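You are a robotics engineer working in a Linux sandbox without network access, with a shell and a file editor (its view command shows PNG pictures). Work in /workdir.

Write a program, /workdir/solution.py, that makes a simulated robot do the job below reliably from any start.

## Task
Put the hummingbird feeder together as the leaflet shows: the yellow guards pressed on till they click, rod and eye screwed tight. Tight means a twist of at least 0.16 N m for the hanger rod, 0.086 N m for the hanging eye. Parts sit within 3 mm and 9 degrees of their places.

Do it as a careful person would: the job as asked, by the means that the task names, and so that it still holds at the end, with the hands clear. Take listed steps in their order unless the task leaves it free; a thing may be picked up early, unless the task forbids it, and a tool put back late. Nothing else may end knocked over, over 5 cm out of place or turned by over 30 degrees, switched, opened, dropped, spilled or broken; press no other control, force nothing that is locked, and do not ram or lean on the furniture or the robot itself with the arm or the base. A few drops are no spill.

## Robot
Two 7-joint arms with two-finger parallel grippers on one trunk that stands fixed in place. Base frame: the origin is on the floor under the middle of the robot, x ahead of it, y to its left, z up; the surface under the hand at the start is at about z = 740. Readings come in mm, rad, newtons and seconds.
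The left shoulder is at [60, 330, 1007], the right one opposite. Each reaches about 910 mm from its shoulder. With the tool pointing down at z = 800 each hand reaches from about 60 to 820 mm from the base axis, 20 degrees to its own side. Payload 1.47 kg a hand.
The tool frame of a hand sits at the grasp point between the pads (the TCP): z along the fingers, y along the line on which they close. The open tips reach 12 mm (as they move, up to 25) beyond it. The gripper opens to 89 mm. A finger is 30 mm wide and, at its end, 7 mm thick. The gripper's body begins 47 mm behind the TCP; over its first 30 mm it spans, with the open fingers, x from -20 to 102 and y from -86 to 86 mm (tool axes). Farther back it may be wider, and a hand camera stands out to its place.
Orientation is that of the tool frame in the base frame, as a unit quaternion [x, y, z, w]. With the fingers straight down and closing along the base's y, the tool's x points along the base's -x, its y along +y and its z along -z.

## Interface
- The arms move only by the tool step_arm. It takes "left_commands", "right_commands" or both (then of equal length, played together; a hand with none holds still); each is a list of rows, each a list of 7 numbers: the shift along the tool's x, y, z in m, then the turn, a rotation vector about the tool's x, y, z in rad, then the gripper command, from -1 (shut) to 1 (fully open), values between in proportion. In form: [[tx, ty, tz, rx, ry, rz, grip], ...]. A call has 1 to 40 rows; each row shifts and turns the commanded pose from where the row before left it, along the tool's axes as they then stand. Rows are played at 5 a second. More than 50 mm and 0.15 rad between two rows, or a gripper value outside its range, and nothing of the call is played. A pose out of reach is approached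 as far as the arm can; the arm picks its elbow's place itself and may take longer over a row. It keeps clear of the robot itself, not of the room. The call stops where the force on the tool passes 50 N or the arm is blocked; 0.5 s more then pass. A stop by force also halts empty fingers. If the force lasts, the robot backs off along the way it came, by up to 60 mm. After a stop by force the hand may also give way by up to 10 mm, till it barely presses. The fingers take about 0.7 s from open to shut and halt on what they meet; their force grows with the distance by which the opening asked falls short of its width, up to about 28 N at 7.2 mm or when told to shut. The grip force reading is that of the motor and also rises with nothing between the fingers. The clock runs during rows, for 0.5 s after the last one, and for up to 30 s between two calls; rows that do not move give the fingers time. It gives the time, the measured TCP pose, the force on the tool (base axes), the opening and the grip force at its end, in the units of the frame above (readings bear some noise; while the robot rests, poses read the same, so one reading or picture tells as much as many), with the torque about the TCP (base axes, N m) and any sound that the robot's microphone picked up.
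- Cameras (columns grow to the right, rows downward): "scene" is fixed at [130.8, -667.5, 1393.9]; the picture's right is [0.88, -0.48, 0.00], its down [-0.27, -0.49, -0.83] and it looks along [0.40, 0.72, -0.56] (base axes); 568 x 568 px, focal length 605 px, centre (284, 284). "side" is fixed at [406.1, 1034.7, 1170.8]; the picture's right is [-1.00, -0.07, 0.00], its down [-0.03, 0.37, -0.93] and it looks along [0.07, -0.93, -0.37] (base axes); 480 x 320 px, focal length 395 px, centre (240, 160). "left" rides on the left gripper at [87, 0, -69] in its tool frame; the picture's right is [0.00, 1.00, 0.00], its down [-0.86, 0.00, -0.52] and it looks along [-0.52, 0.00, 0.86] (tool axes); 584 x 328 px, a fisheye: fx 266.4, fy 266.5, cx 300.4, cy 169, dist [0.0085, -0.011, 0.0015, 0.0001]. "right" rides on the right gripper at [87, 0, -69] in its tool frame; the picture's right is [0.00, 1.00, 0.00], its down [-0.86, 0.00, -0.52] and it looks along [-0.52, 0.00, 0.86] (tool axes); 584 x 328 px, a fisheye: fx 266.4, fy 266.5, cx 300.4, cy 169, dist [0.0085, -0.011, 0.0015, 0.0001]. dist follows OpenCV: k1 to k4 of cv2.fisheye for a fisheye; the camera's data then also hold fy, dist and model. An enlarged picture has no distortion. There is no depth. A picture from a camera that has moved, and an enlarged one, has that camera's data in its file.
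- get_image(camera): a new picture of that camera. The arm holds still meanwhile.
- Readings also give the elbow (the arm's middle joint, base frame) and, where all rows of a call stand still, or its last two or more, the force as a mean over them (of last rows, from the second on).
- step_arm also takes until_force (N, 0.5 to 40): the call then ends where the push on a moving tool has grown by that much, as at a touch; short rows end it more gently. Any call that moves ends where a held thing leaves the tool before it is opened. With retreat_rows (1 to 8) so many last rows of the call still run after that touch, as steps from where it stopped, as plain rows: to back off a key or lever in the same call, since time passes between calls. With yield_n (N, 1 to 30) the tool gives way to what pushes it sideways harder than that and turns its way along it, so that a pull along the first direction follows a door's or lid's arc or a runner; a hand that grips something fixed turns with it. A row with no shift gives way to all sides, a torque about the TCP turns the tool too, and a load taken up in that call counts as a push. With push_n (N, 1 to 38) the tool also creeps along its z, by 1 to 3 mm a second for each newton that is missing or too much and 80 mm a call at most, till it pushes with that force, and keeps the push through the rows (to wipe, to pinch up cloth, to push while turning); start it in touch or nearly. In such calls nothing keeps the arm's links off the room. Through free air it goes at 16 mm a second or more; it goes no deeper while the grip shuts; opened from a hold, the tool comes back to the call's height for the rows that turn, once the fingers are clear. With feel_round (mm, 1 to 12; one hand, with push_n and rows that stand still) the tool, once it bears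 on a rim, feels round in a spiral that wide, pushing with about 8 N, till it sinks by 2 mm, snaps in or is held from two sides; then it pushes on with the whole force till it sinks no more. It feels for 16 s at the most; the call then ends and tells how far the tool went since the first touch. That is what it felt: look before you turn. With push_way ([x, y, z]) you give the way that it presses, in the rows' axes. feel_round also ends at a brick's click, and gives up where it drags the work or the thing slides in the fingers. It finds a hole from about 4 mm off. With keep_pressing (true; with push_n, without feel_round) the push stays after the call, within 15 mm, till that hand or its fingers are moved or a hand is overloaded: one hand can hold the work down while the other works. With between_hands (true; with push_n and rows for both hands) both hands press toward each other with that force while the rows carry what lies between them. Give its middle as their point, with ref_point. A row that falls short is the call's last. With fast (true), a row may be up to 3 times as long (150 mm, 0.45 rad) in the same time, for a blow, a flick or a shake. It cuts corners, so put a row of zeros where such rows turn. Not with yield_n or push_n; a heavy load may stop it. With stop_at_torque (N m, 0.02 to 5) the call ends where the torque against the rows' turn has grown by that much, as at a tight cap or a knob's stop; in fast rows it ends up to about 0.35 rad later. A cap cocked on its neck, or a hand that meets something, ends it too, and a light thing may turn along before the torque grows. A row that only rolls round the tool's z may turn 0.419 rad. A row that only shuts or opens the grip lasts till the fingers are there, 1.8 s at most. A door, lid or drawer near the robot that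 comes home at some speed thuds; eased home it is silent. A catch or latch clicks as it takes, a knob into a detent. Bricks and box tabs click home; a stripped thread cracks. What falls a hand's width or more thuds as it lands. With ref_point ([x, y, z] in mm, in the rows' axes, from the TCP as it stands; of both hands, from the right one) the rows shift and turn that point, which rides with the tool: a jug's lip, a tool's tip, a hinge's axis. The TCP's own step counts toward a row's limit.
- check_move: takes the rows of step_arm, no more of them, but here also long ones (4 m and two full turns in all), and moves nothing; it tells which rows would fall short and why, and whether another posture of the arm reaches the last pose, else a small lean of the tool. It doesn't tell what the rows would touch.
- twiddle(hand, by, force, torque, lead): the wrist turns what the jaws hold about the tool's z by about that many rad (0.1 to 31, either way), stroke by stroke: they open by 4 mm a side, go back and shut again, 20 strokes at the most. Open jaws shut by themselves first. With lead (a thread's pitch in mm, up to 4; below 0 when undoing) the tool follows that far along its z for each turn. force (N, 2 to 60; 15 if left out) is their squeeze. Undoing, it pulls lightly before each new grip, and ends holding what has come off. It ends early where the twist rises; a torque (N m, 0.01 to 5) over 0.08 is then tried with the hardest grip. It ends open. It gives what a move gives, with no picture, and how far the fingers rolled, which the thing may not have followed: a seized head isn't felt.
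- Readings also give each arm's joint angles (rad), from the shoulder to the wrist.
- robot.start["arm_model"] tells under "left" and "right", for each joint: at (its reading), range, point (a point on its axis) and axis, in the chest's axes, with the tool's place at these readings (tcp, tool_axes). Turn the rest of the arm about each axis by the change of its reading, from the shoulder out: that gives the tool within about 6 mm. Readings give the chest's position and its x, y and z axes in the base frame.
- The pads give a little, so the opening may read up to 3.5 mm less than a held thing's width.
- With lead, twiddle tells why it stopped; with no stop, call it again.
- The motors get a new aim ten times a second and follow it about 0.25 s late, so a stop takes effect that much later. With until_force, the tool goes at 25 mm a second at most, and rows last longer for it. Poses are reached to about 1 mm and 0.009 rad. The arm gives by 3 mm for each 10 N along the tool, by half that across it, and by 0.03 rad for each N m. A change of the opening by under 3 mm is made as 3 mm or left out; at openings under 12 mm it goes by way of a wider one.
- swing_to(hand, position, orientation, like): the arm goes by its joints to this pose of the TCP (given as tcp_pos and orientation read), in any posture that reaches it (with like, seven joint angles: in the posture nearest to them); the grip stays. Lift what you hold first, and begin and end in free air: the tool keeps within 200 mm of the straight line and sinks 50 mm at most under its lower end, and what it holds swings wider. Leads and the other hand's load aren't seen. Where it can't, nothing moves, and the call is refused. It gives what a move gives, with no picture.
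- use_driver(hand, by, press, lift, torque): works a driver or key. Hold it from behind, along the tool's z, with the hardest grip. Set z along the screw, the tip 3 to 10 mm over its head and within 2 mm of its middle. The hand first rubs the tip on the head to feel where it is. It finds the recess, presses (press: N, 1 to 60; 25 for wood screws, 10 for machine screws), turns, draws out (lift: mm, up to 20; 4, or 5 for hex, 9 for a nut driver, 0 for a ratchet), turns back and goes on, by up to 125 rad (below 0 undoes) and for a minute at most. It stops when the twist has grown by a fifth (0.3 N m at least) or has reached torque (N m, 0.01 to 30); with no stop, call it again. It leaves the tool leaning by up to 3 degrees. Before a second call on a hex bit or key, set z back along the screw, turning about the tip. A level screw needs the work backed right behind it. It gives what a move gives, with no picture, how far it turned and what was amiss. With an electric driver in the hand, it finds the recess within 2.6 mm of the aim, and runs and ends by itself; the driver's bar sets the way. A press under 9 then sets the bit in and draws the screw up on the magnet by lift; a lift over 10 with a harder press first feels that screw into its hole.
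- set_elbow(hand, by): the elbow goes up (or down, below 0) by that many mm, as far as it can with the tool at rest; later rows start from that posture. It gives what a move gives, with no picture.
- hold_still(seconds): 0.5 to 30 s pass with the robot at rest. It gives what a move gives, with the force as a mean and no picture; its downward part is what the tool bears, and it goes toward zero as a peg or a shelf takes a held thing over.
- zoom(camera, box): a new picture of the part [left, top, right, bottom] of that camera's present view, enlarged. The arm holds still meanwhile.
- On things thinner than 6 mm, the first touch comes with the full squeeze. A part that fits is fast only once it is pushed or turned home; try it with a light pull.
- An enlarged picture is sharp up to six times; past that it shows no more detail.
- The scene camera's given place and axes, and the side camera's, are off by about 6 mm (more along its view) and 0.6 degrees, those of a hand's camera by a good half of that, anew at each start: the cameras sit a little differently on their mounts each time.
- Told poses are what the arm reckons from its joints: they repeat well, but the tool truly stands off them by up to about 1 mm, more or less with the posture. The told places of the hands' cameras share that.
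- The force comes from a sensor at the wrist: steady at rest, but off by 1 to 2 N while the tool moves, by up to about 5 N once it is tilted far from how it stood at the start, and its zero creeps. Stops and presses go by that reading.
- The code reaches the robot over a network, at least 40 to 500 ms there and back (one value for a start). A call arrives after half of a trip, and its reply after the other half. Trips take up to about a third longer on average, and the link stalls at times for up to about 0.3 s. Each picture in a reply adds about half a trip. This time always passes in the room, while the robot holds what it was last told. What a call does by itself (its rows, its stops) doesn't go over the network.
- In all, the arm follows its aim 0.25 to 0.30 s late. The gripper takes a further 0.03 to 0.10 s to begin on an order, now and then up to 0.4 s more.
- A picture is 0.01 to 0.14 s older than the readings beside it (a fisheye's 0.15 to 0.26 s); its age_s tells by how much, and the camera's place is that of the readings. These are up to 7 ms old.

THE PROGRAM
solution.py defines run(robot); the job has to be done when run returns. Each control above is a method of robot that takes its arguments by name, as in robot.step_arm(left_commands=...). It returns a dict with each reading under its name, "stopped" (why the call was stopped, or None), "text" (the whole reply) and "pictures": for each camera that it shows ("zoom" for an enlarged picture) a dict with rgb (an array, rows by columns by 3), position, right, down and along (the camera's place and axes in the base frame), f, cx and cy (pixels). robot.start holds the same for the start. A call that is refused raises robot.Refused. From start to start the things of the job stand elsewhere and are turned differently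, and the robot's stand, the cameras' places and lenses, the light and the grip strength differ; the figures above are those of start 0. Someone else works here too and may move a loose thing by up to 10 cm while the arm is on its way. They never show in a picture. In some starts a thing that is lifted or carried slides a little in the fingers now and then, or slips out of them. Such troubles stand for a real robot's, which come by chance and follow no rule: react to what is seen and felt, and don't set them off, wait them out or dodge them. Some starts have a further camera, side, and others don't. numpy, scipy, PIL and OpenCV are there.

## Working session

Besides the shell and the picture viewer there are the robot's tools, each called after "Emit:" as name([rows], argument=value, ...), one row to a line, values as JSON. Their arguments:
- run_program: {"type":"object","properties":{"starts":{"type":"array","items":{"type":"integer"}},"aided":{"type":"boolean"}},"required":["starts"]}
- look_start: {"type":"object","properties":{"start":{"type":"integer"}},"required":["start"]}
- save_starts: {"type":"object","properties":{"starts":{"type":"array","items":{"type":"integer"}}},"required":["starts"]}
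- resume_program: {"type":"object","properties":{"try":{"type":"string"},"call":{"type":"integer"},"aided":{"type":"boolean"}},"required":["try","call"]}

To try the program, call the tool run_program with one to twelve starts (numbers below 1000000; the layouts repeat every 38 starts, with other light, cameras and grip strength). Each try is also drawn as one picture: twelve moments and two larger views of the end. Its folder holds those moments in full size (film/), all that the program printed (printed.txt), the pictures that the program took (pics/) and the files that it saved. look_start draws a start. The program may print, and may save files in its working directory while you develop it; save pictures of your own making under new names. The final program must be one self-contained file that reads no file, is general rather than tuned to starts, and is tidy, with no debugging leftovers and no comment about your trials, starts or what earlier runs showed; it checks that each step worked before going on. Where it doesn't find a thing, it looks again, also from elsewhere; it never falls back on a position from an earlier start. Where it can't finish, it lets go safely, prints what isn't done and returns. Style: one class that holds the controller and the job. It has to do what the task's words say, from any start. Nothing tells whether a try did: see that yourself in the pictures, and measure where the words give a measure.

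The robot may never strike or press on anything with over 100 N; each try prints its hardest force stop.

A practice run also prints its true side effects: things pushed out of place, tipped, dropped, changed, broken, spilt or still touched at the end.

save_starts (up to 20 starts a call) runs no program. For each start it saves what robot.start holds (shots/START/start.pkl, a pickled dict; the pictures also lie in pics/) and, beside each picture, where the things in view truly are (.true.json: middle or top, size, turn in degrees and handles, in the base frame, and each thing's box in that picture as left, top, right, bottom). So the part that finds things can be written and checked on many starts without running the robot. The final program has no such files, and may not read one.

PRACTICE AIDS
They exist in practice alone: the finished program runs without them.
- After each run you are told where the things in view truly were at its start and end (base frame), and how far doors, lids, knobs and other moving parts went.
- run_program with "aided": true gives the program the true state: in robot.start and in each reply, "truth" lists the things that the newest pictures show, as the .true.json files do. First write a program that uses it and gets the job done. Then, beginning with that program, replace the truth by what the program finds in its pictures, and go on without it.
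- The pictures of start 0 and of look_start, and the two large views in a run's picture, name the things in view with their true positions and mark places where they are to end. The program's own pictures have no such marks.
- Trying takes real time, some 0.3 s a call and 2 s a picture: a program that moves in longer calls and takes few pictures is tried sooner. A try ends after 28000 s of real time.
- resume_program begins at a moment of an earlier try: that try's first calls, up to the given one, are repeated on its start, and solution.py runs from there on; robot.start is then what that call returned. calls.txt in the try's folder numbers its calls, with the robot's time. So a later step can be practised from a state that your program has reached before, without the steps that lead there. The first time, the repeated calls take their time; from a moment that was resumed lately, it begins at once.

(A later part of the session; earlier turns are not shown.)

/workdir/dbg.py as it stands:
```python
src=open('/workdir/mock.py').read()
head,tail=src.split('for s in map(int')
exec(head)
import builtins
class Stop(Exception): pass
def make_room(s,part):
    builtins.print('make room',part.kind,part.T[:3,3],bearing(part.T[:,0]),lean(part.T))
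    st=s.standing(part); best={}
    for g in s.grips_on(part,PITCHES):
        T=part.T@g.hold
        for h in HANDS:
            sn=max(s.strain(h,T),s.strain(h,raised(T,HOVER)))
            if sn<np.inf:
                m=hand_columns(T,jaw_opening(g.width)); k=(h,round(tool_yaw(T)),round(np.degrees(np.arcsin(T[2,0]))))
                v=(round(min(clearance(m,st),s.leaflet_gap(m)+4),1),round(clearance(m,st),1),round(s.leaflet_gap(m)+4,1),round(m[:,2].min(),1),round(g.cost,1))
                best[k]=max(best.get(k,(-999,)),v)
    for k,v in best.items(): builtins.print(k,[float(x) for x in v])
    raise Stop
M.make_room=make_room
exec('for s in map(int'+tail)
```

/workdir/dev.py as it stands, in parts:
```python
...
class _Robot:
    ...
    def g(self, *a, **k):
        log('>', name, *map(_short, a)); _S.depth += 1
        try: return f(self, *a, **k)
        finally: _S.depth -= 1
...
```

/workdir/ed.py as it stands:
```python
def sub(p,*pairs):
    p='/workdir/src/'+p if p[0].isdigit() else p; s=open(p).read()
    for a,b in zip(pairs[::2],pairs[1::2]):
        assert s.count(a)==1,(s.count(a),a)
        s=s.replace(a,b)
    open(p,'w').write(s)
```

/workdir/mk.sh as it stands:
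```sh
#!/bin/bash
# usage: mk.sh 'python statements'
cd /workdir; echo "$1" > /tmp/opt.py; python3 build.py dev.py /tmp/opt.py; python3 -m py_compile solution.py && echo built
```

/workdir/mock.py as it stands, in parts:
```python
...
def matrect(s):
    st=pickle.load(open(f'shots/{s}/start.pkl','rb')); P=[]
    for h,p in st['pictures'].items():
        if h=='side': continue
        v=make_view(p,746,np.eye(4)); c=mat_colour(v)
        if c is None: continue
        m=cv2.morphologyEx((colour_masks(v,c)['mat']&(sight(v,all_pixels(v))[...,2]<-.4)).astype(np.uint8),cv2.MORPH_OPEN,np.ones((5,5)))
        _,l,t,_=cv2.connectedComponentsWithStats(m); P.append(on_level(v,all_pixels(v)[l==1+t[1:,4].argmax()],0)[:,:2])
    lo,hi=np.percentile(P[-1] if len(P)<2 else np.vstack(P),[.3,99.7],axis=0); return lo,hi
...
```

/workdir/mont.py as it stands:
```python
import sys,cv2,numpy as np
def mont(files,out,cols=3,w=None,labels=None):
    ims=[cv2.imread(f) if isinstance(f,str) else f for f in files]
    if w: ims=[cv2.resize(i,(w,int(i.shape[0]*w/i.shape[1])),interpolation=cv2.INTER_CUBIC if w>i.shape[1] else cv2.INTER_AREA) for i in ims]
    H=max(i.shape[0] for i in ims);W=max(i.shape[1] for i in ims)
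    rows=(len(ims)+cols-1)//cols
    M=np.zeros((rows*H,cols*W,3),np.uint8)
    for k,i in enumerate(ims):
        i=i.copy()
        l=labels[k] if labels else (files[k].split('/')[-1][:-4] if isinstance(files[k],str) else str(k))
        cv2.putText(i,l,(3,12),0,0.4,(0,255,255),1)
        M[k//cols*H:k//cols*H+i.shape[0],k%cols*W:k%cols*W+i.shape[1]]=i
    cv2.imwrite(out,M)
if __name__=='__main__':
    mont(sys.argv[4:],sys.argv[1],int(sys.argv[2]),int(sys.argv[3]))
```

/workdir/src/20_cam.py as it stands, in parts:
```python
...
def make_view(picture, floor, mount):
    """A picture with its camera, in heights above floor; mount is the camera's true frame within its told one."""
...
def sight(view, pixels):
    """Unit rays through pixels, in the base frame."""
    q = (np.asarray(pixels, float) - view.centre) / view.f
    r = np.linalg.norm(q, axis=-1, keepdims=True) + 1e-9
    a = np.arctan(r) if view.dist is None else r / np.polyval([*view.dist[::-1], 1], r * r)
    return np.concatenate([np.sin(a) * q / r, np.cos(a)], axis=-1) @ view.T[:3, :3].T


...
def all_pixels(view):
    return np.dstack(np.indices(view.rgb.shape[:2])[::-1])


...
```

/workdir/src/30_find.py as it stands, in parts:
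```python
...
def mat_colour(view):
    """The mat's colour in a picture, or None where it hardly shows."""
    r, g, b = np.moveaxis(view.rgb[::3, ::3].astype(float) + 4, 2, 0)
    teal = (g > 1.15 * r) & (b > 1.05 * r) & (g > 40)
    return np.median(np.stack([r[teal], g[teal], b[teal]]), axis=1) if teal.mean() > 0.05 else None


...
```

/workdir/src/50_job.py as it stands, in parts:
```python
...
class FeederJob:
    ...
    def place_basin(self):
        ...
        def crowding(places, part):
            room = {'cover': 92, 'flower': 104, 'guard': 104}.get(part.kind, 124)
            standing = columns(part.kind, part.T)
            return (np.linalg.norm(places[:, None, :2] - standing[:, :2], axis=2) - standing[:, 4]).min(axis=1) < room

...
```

```bash
cd /workdir; python3 dbg.py 27 32 2>&1 | cut -c1-250; python3 mont.py v/a.png 2 700 shots/32/pics/000_scene.png shots/32/pics/000_right.png shots/32/pics/000_left.png
```

```text
make room eye [662.  -96.4  10.6] 133.63095559018583 90.0
('right', 44, 0) [0.5, 0.5, 92.6, 2.1, 2.0]
('right', 44, 15) [0.2, 0.2, 130.8, 2.1, 5.7]
('right', 44, 30) [0.2, 0.2, 143.1, 2.0, 4.8]
('right', 44, 42) [0.2, 0.2, 143.4, 2.0, 6.6]
('right', 44, 54) [-0.1, -0.1, 149.6, 1.9, 9.3]
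27 mat [ 392. -368.] [817. 508.] site [552.   2.] t627 n318 p88 cpu15 reach663 leaf9 basin(0>0 c2) guard(15>15 c10) guard(15>15 c8) ['Traceback (most recent call last):\n  File "<string>", line 13, in <module>\n  File "/workdir/src/50_job.py", line 9
make room flower [ 851. -322.    0.] -34.00000000000001 0.0
('right', -34, 30) [-77.7, 66.0, -77.7, 2.6, 6.7]
('right', 26, 30) [-75.4, 85.2, -75.4, 2.6, 6.7]
('right', 146, -30) [-77.7, 47.4, -77.7, 2.6, 6.7]
('right', -34, 42) [-74.2, 62.5, -74.2, 2.4, 7.9]
('right', 26, 42) [-71.8, 81.6, -71.8, 2.4, 7.9]
('right', -34, 54) [-70.7, 39.9, -70.7, 2.2, 8.6]
('right', 26, 54) [-68.1, 69.4, -68.1, 2.2, 8.6]
32 mat [  349. -1470.] [789. 470.] site [429.  20.] t96 n49 p14 cpu8 reach598 leaf-16 guard(0>0 c4) basin(15>15 c4) ['Traceback (most recent call last):\n  File "<string>", line 13, in <module>\n  File "/workdir/src/50_job.py", line 919, in run\n    
```

View /workdir/v/a.png

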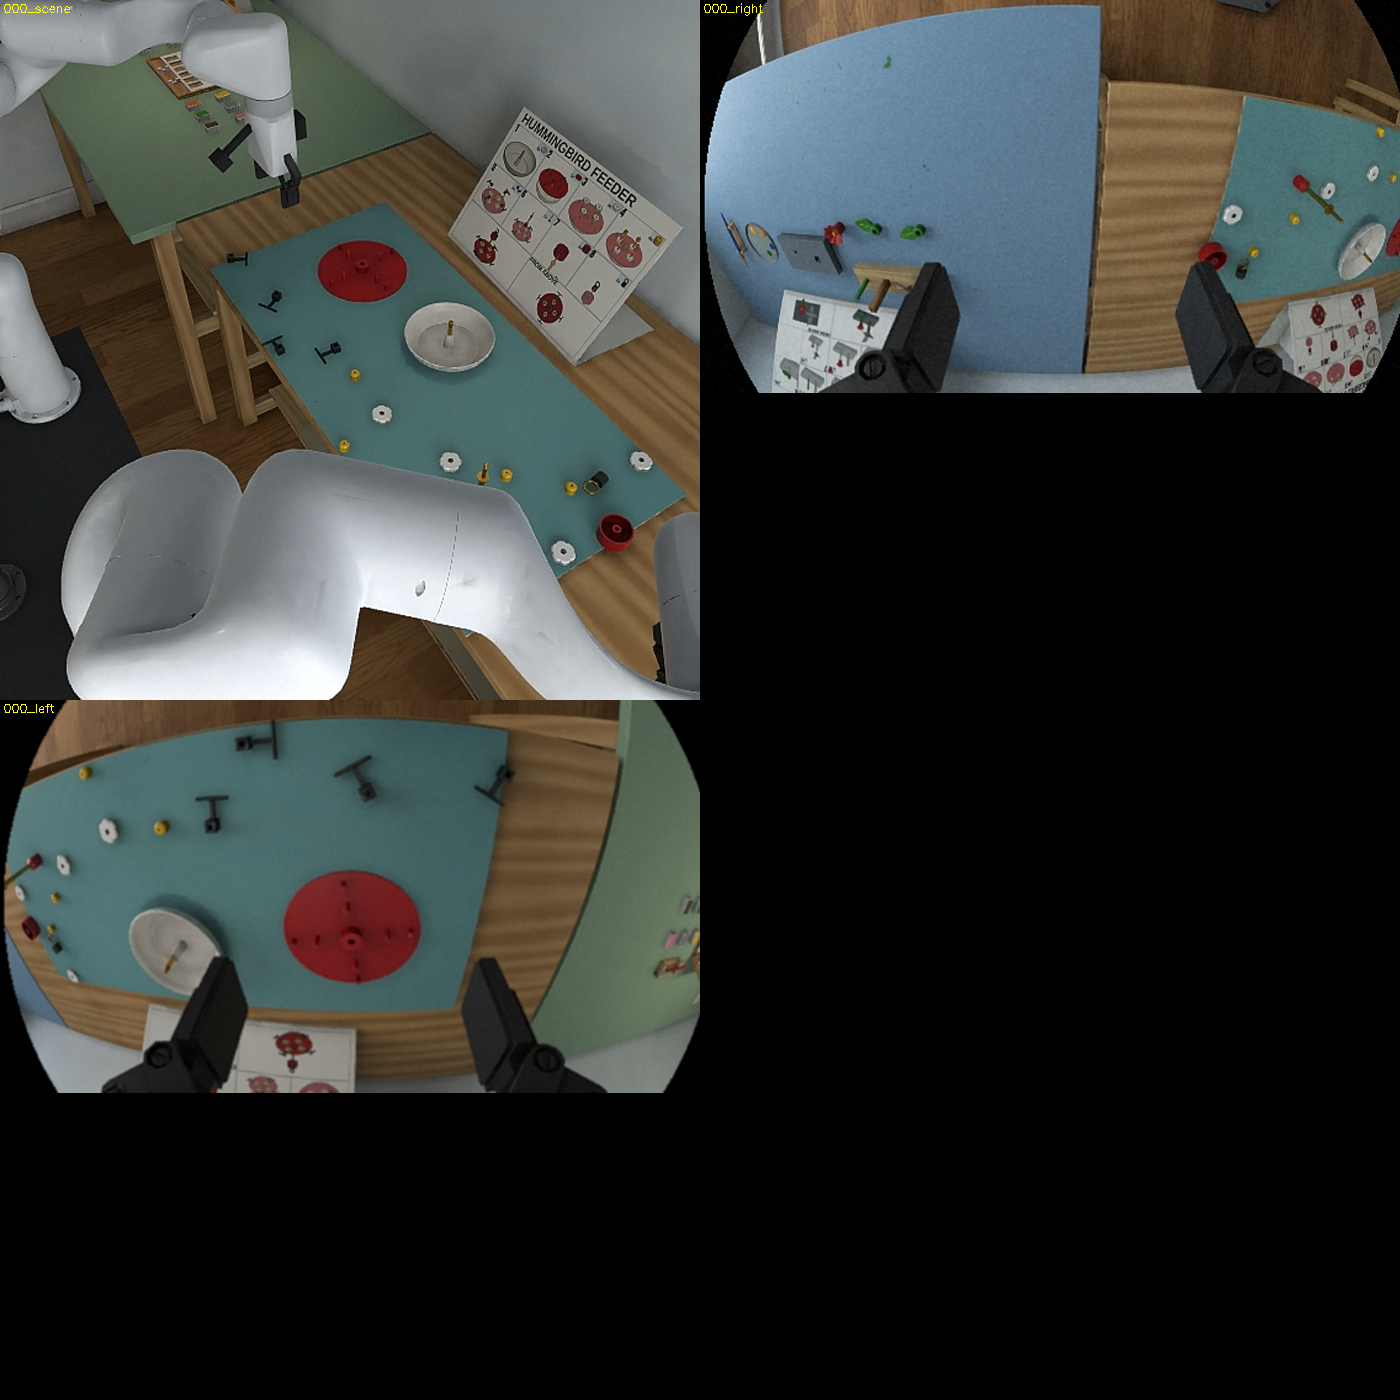

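```bash
cd /workdir && python3 - <<'E'
from ed import sub
sub('30_find.py','''    r, g, b = np.moveaxis(view.rgb[::3, ::3].astype(float) + 4, 2, 0)
    teal = (g > 1.15 * r) & (b > 1.05 * r) & (g > 40)
    return np.median(np.stack([r[teal], g[teal], b[teal]]), axis=1) if teal.mean() > 0.05 else None
''','''    r, g, b = view.rgb[sight(view, all_pixels(view))[..., 2] < -0.85].T + 4.0
    teal = (g > 1.15 * r) & (b > 1.05 * r) & (g > 40)
    return np.median(np.stack([r[teal], g[teal], b[teal]]), axis=1) if teal.sum() > 3000 else None
''','''"""The mat's colour in a picture, or None where it hardly shows."""''','''"""The mat's colour straight below the camera, or None where it hardly shows there."""''')
sub('50_job.py',"{'cover': 92, 'flower': 104, 'guard': 104}","{'cover': 92, 'flower': 104, 'guard': 104, 'eye': 140}")
sub('mock.py',"if h=='side': continue\n","if h=='side' or (s==32 and h=='right'): continue\n","v=make_view(p,746,np.eye(4)); c=mat_colour(v)","v=make_view(p,746,np.eye(4)); r,g,b=v.rgb.reshape(-1,3).T+4.; t=(g>1.15*r)&(b>1.05*r)&(g>40); c=np.median([r[t],g[t],b[t]],axis=1) if t.mean()>.05 else None")
E
python3 mock.py 27 32 | cut -c1-300; ./mk.sh 'STOP=99'
```

```text
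The feeder is put together.
27 mat [ 392. -368.] [817. 508.] site [502. -78.] t930 n447 p112 cpu16 reach663 leaf9 basin(0>0 c3) guard(15>15 c10) guard(15>15 c8) eye(0>0 c5) eye(-30>42 c17) 
The feeder is put together.
32 mat [ 447. -405.] [879. 472.] site [557.   5.] t919 n451 p112 cpu13 reach625 leaf10 flower(0>0 c6) guard(0>0 c5) basin(15>15 c4) flower(30>30 c14) eye(-30>42 c17) 
built
```

Emit:
run_program(starts=[0,1,23,32], aided=true)

```text
start 0: the program ran to its end; ended at 1837 s after 1143 calls; force stops 0; side effects: none; picture: runs/015_start0/film.png
truly, at the start (base frame, mm): feeder basin middle [615.0, 76.0, 780.0], turned 96.0 degrees; feeder cover middle [636.0, 305.0, 758.0], turned 159.0 degrees; port flower middle [520.0, -67.0, 751.0], turned -20.0 degrees; feeder perch middle [467.0, 519.0, 753.0], turned 20.0 degrees; port flower middle [647.0, -190.0, 751.0], turned -33.0 degrees; feeder perch middle [460.0, 151.0, 753.0], turned -132.0 degrees; port flower middle [745.0, 6.0, 751.0], turned -46.0 degrees; feeder perch middle [460.0, 349.0, 753.0], turned -88.0 degrees; port flower middle [667.0, -330.0, 751.0], turned -156.0 degrees; feeder perch middle [598.0, 468.0, 753.0], turned 142.0 degrees; ant moat middle [455.0, -222.0, 758.0], turned -100.0 degrees; bee guard middle [783.0, 145.0, 753.0], turned 19.0 degrees; bee guard middle [435.0, 10.0, 753.0], turned -48.0 degrees; bee guard middle [654.0, -71.0, 753.0], turned 92.0 degrees; bee guard middle [767.0, -188.0, 753.0], turned 157.0 degrees; hanger rod middle [530.0, -210.0, 810.0], turned 0.0 degrees
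truly, at the end (base frame, mm): feeder basin middle [584.0, 3.0, 780.0], turned 38.0 degrees; feeder cover middle [585.0, 3.0, 794.0], turned 89.0 degrees; port flower middle [584.0, -44.0, 791.0], turned -93.0 degrees; feeder perch middle [583.0, -89.0, 794.0], turned -90.0 degrees; port flower middle [631.0, 1.0, 791.0], turned -32.0 degrees; feeder perch middle [586.0, 93.0, 794.0], turned 89.0 degrees; port flower middle [586.0, 49.0, 791.0], turned -90.0 degrees; feeder perch middle [675.0, 0.0, 794.0], turned -2.0 degrees; port flower middle [538.0, 3.0, 791.0], turned -151.0 degrees; feeder perch middle [494.0, 4.0, 794.0], turned -178.0 degrees; ant moat middle [585.0, 2.0, 909.0], turned -108.0 degrees; bee guard middle [586.0, 50.0, 804.0], turned -57.0 degrees; bee guard middle [632.0, 2.0, 804.0], turned -48.0 degrees; bee guard middle [538.0, 4.0, 804.0], turned 121.0 degrees; bee guard middle [584.0, -44.0, 804.0], turned -23.0 degrees; hanger rod middle [584.0, 3.0, 867.0], turned 84.0 degrees
[585] Setback: the rod did not get tight.
[872] Setback: there is no room for the hand.
[958] Setback: the eye did not get tight.
[1001] Setback: there is no room to tighten the eye.
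[1035] Setback: there is no room to tighten the eye.
[1073] Setback: there is no room to tighten the eye.
[1107] Setback: there is no room to tighten the eye.
[1140] Setback: there is no room to tighten the eye.
[1140] Not done: the eye, the last check.

start 1: the program ran to its end; ended at 798 s after 520 calls; force stops 0; side effects: fd perch0 is still touched; picture: runs/015_start1/film.png
truly, at the start (base frame, mm): feeder basin middle [652.0, 23.0, 780.0], turned -91.0 degrees; feeder cover middle [668.0, 253.0, 758.0], turned -35.0 degrees; port flower middle [803.0, -192.0, 751.0], turned -142.0 degrees; feeder perch middle [453.0, 429.0, 753.0], turned -158.0 degrees; port flower middle [411.0, -192.0, 751.0], turned 118.0 degrees; feeder perch middle [473.0, 310.0, 753.0], turned -143.0 degrees; port flower middle [625.0, -113.0, 751.0], turned 12.0 degrees; feeder perch middle [560.0, 426.0, 753.0], turned 97.0 degrees; port flower middle [642.0, -316.0, 751.0], turned 154.0 degrees; feeder perch middle [478.0, -39.0, 753.0], turned -156.0 degrees; ant moat middle [453.0, 46.0, 758.0], turned -161.0 degrees; bee guard middle [467.0, -254.0, 753.0], turned 57.0 degrees; bee guard middle [530.0, -308.0, 753.0], turned -156.0 degrees; bee guard middle [569.0, -265.0, 753.0], turned -50.0 degrees; bee guard middle [682.0, -431.0, 748.0], turned 170.0 degrees; hanger rod middle [524.0, -266.0, 810.0], turned -1.0 degrees
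truly, at the end (base frame, mm): feeder basin middle [490.0, 113.0, 780.0], turned -107.0 degrees; feeder cover middle [491.0, 113.0, 794.0], turned -56.0 degrees; port flower middle [517.0, 73.0, 791.0], turned -176.0 degrees; feeder perch middle [540.0, 41.0, 855.0], turned -49.0 degrees; port flower middle [530.0, 139.0, 791.0], turned 124.0 degrees; feeder perch middle [416.0, 61.0, 794.0], turned -146.0 degrees; port flower middle [465.0, 151.0, 791.0], turned 64.0 degrees; feeder perch middle [566.0, 164.0, 794.0], turned 35.0 degrees; port flower middle [452.0, 86.0, 791.0], turned 125.0 degrees; feeder perch middle [440.0, 188.0, 794.0], turned 124.0 degrees; ant moat middle [522.0, 366.0, 758.0], turned -83.0 degrees; bee guard middle [452.0, 86.0, 804.0], turned -58.0 degrees; bee guard middle [529.0, 139.0, 804.0], turned -48.0 degrees; bee guard middle [517.0, 74.0, 804.0], turned -107.0 degrees; bee guard middle [464.0, 151.0, 804.0], turned 56.0 degrees; hanger rod middle [524.0, -266.0, 810.0], turned -1.0 degrees
[518] Setback: the perch does not go over its peg.
 if hasattr(a, 'grip'): T = a.part.T @ a.grip.hold; return 'plan(%s %s cost %.1f yaw %.0f pitch %.0f h%d -> %s yaw %.0f pitch %.0f)' % (a.hand, a.part.kind, a.cost, tool_yaw(T), np.degrees(np.arcsin(T[2, 0])), a.grip.handle, a.end[:3, 3].round(), tool_yaw(a.end), np.degrees(np.arcsin(a.end[2, 0])))
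                                                                                                                                                                                                                     ^^^^^^^^^^^^^
AttributeError: 'types.SimpleNamespace' object has no attribute 'handle'

start 23: the program ran to its end; ended at 607 s after 344 calls; force stops 0; side effects: none; picture: runs/015_start23/film.png
truly, at the start (base frame, mm): feeder basin middle [705.0, 30.0, 780.0], turned -90.0 degrees; feeder cover middle [735.0, 342.0, 758.0], turned -7.0 degrees; port flower middle [853.0, -291.0, 751.0], turned -109.0 degrees; feeder perch middle [547.0, 479.0, 752.0], turned 10.0 degrees; port flower middle [760.0, -419.0, 749.0], turned 95.0 degrees; feeder perch middle [637.0, 175.0, 753.0], turned -106.0 degrees; port flower middle [667.0, -347.0, 751.0], turned 100.0 degrees; feeder perch middle [476.0, 98.0, 753.0], turned 4.0 degrees; port flower middle [844.0, 6.0, 751.0], turned 108.0 degrees; feeder perch middle [467.0, 37.0, 753.0], turned 88.0 degrees; ant moat middle [639.0, -262.0, 758.0], turned -72.0 degrees; bee guard middle [577.0, -367.0, 753.0], turned -118.0 degrees; bee guard middle [748.0, -355.0, 753.0], turned 177.0 degrees; bee guard middle [550.0, 20.0, 753.0], turned 94.0 degrees; bee guard middle [535.0, -77.0, 753.0], turned -175.0 degrees; hanger rod middle [580.0, -260.0, 810.0], turned 0.0 degrees
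truly, at the end (base frame, mm): feeder basin middle [705.0, 30.0, 780.0], turned -90.0 degrees; feeder cover middle [735.0, 342.0, 758.0], turned -7.0 degrees; port flower middle [853.0, -291.0, 751.0], turned -109.0 degrees; feeder perch middle [547.0, 479.0, 752.0], turned 10.0 degrees; port flower middle [760.0, -419.0, 749.0], turned 95.0 degrees; feeder perch middle [637.0, 175.0, 753.0], turned -106.0 degrees; port flower middle [667.0, -347.0, 751.0], turned 100.0 degrees; feeder perch middle [476.0, 98.0, 753.0], turned 4.0 degrees; port flower middle [844.0, 6.0, 751.0], turned 108.0 degrees; feeder perch middle [467.0, 37.0, 753.0], turned 88.0 degrees; ant moat middle [639.0, -262.0, 758.0], turned -72.0 degrees; bee guard middle [577.0, -367.0, 753.0], turned -118.0 degrees; bee guard middle [748.0, -355.0, 753.0], turned 177.0 degrees; bee guard middle [550.0, 20.0, 753.0], turned 94.0 degrees; bee guard middle [535.0, -77.0, 753.0], turned -175.0 degrees; hanger rod middle [580.0, -260.0, 810.0], turned 0.0 degrees
[103] Setback: the moat is not where it was.
[164] Setback: the flower is not where it was.
[227] Setback: the flower is not where it was.
[280] Setback: the moat is not where it was.
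[311] Setback: the moat is not where it was.
[326] Setback: the moat is not where it was.
[342] Setback: the moat is not where it was.
[342] Not done: checking the right camera, looking round again, the basin, the cover, flower 1, flower 2, flower 3, flower 4, guard 1, guard 2, guard 3, guard 4, perch 1, perch 2, perch 3, perch 4, the rod, the moat, the eye, the last check.

start 32: the program ran to its end; ended at 706 s after 512 calls; force stops 0; side effects: fd perch0 is still touched; picture: runs/015_start32/film.png
truly, at the start (base frame, mm): feeder basin middle [735.0, 47.0, 780.0], turned -177.0 degrees; feeder cover middle [709.0, 308.0, 758.0], turned 6.0 degrees; port flower middle [587.0, -163.0, 751.0], turned -67.0 degrees; feeder perch middle [504.0, 472.0, 753.0], turned -26.0 degrees; port flower middle [851.0, -322.0, 751.0], turned -64.0 degrees; feeder perch middle [510.0, 320.0, 753.0], turned -151.0 degrees; port flower middle [544.0, -25.0, 751.0], turned -87.0 degrees; feeder perch middle [539.0, 148.0, 753.0], turned 177.0 degrees; port flower middle [636.0, -377.0, 751.0], turned -148.0 degrees; feeder perch middle [462.0, 211.0, 753.0], turned 91.0 degrees; ant moat middle [721.0, -394.0, 758.0], turned 156.0 degrees; bee guard middle [549.0, 73.0, 753.0], turned -156.0 degrees; bee guard middle [648.0, -230.0, 753.0], turned -16.0 degrees; bee guard middle [456.0, -47.0, 753.0], turned -179.0 degrees; bee guard middle [720.0, -301.0, 753.0], turned -99.0 degrees; hanger rod middle [572.0, -251.0, 810.0], turned 0.0 degrees
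truly, at the end (base frame, mm): feeder basin middle [523.0, -34.0, 780.0], turned 127.0 degrees; feeder cover middle [523.0, -34.0, 794.0], turned -45.0 degrees; port flower middle [491.0, -1.0, 791.0], turned -45.0 degrees; feeder perch middle [584.0, -57.0, 927.0], turned -42.0 degrees; port flower middle [557.0, -68.0, 791.0], turned -46.0 degrees; feeder perch middle [458.0, -99.0, 794.0], turned -135.0 degrees; port flower middle [557.0, -1.0, 791.0], turned -105.0 degrees; feeder perch middle [459.0, 30.0, 794.0], turned 135.0 degrees; port flower middle [491.0, -67.0, 791.0], turned -105.0 degrees; feeder perch middle [588.0, 30.0, 794.0], turned 45.0 degrees; ant moat middle [721.0, -394.0, 758.0], turned 156.0 degrees; bee guard middle [490.0, -1.0, 804.0], turned -112.0 degrees; bee guard middle [490.0, -67.0, 804.0], turned -1.0 degrees; bee guard middle [557.0, -1.0, 804.0], turned 153.0 degrees; bee guard middle [556.0, -68.0, 804.0], turned -115.0 degrees; hanger rod middle [572.0, -251.0, 810.0], turned 0.0 degrees
[484] Setback: the left hand fell short of its goal.
[488] Setback: the left hand fell short of its goal.
[492] Setback: the left hand fell short of its goal.
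[496] Setback: the left hand fell short of its goal.
[500] Setback: the left hand fell short of its goal.
[504] Setback: the left hand fell short of its goal.
[508] Setback: the left hand fell short of its goal.
[508] Not done: perch 4, the rod, the moat, the eye, the last check.
[512] The hands could not be cleared: the left hand fell short of its goal.
```

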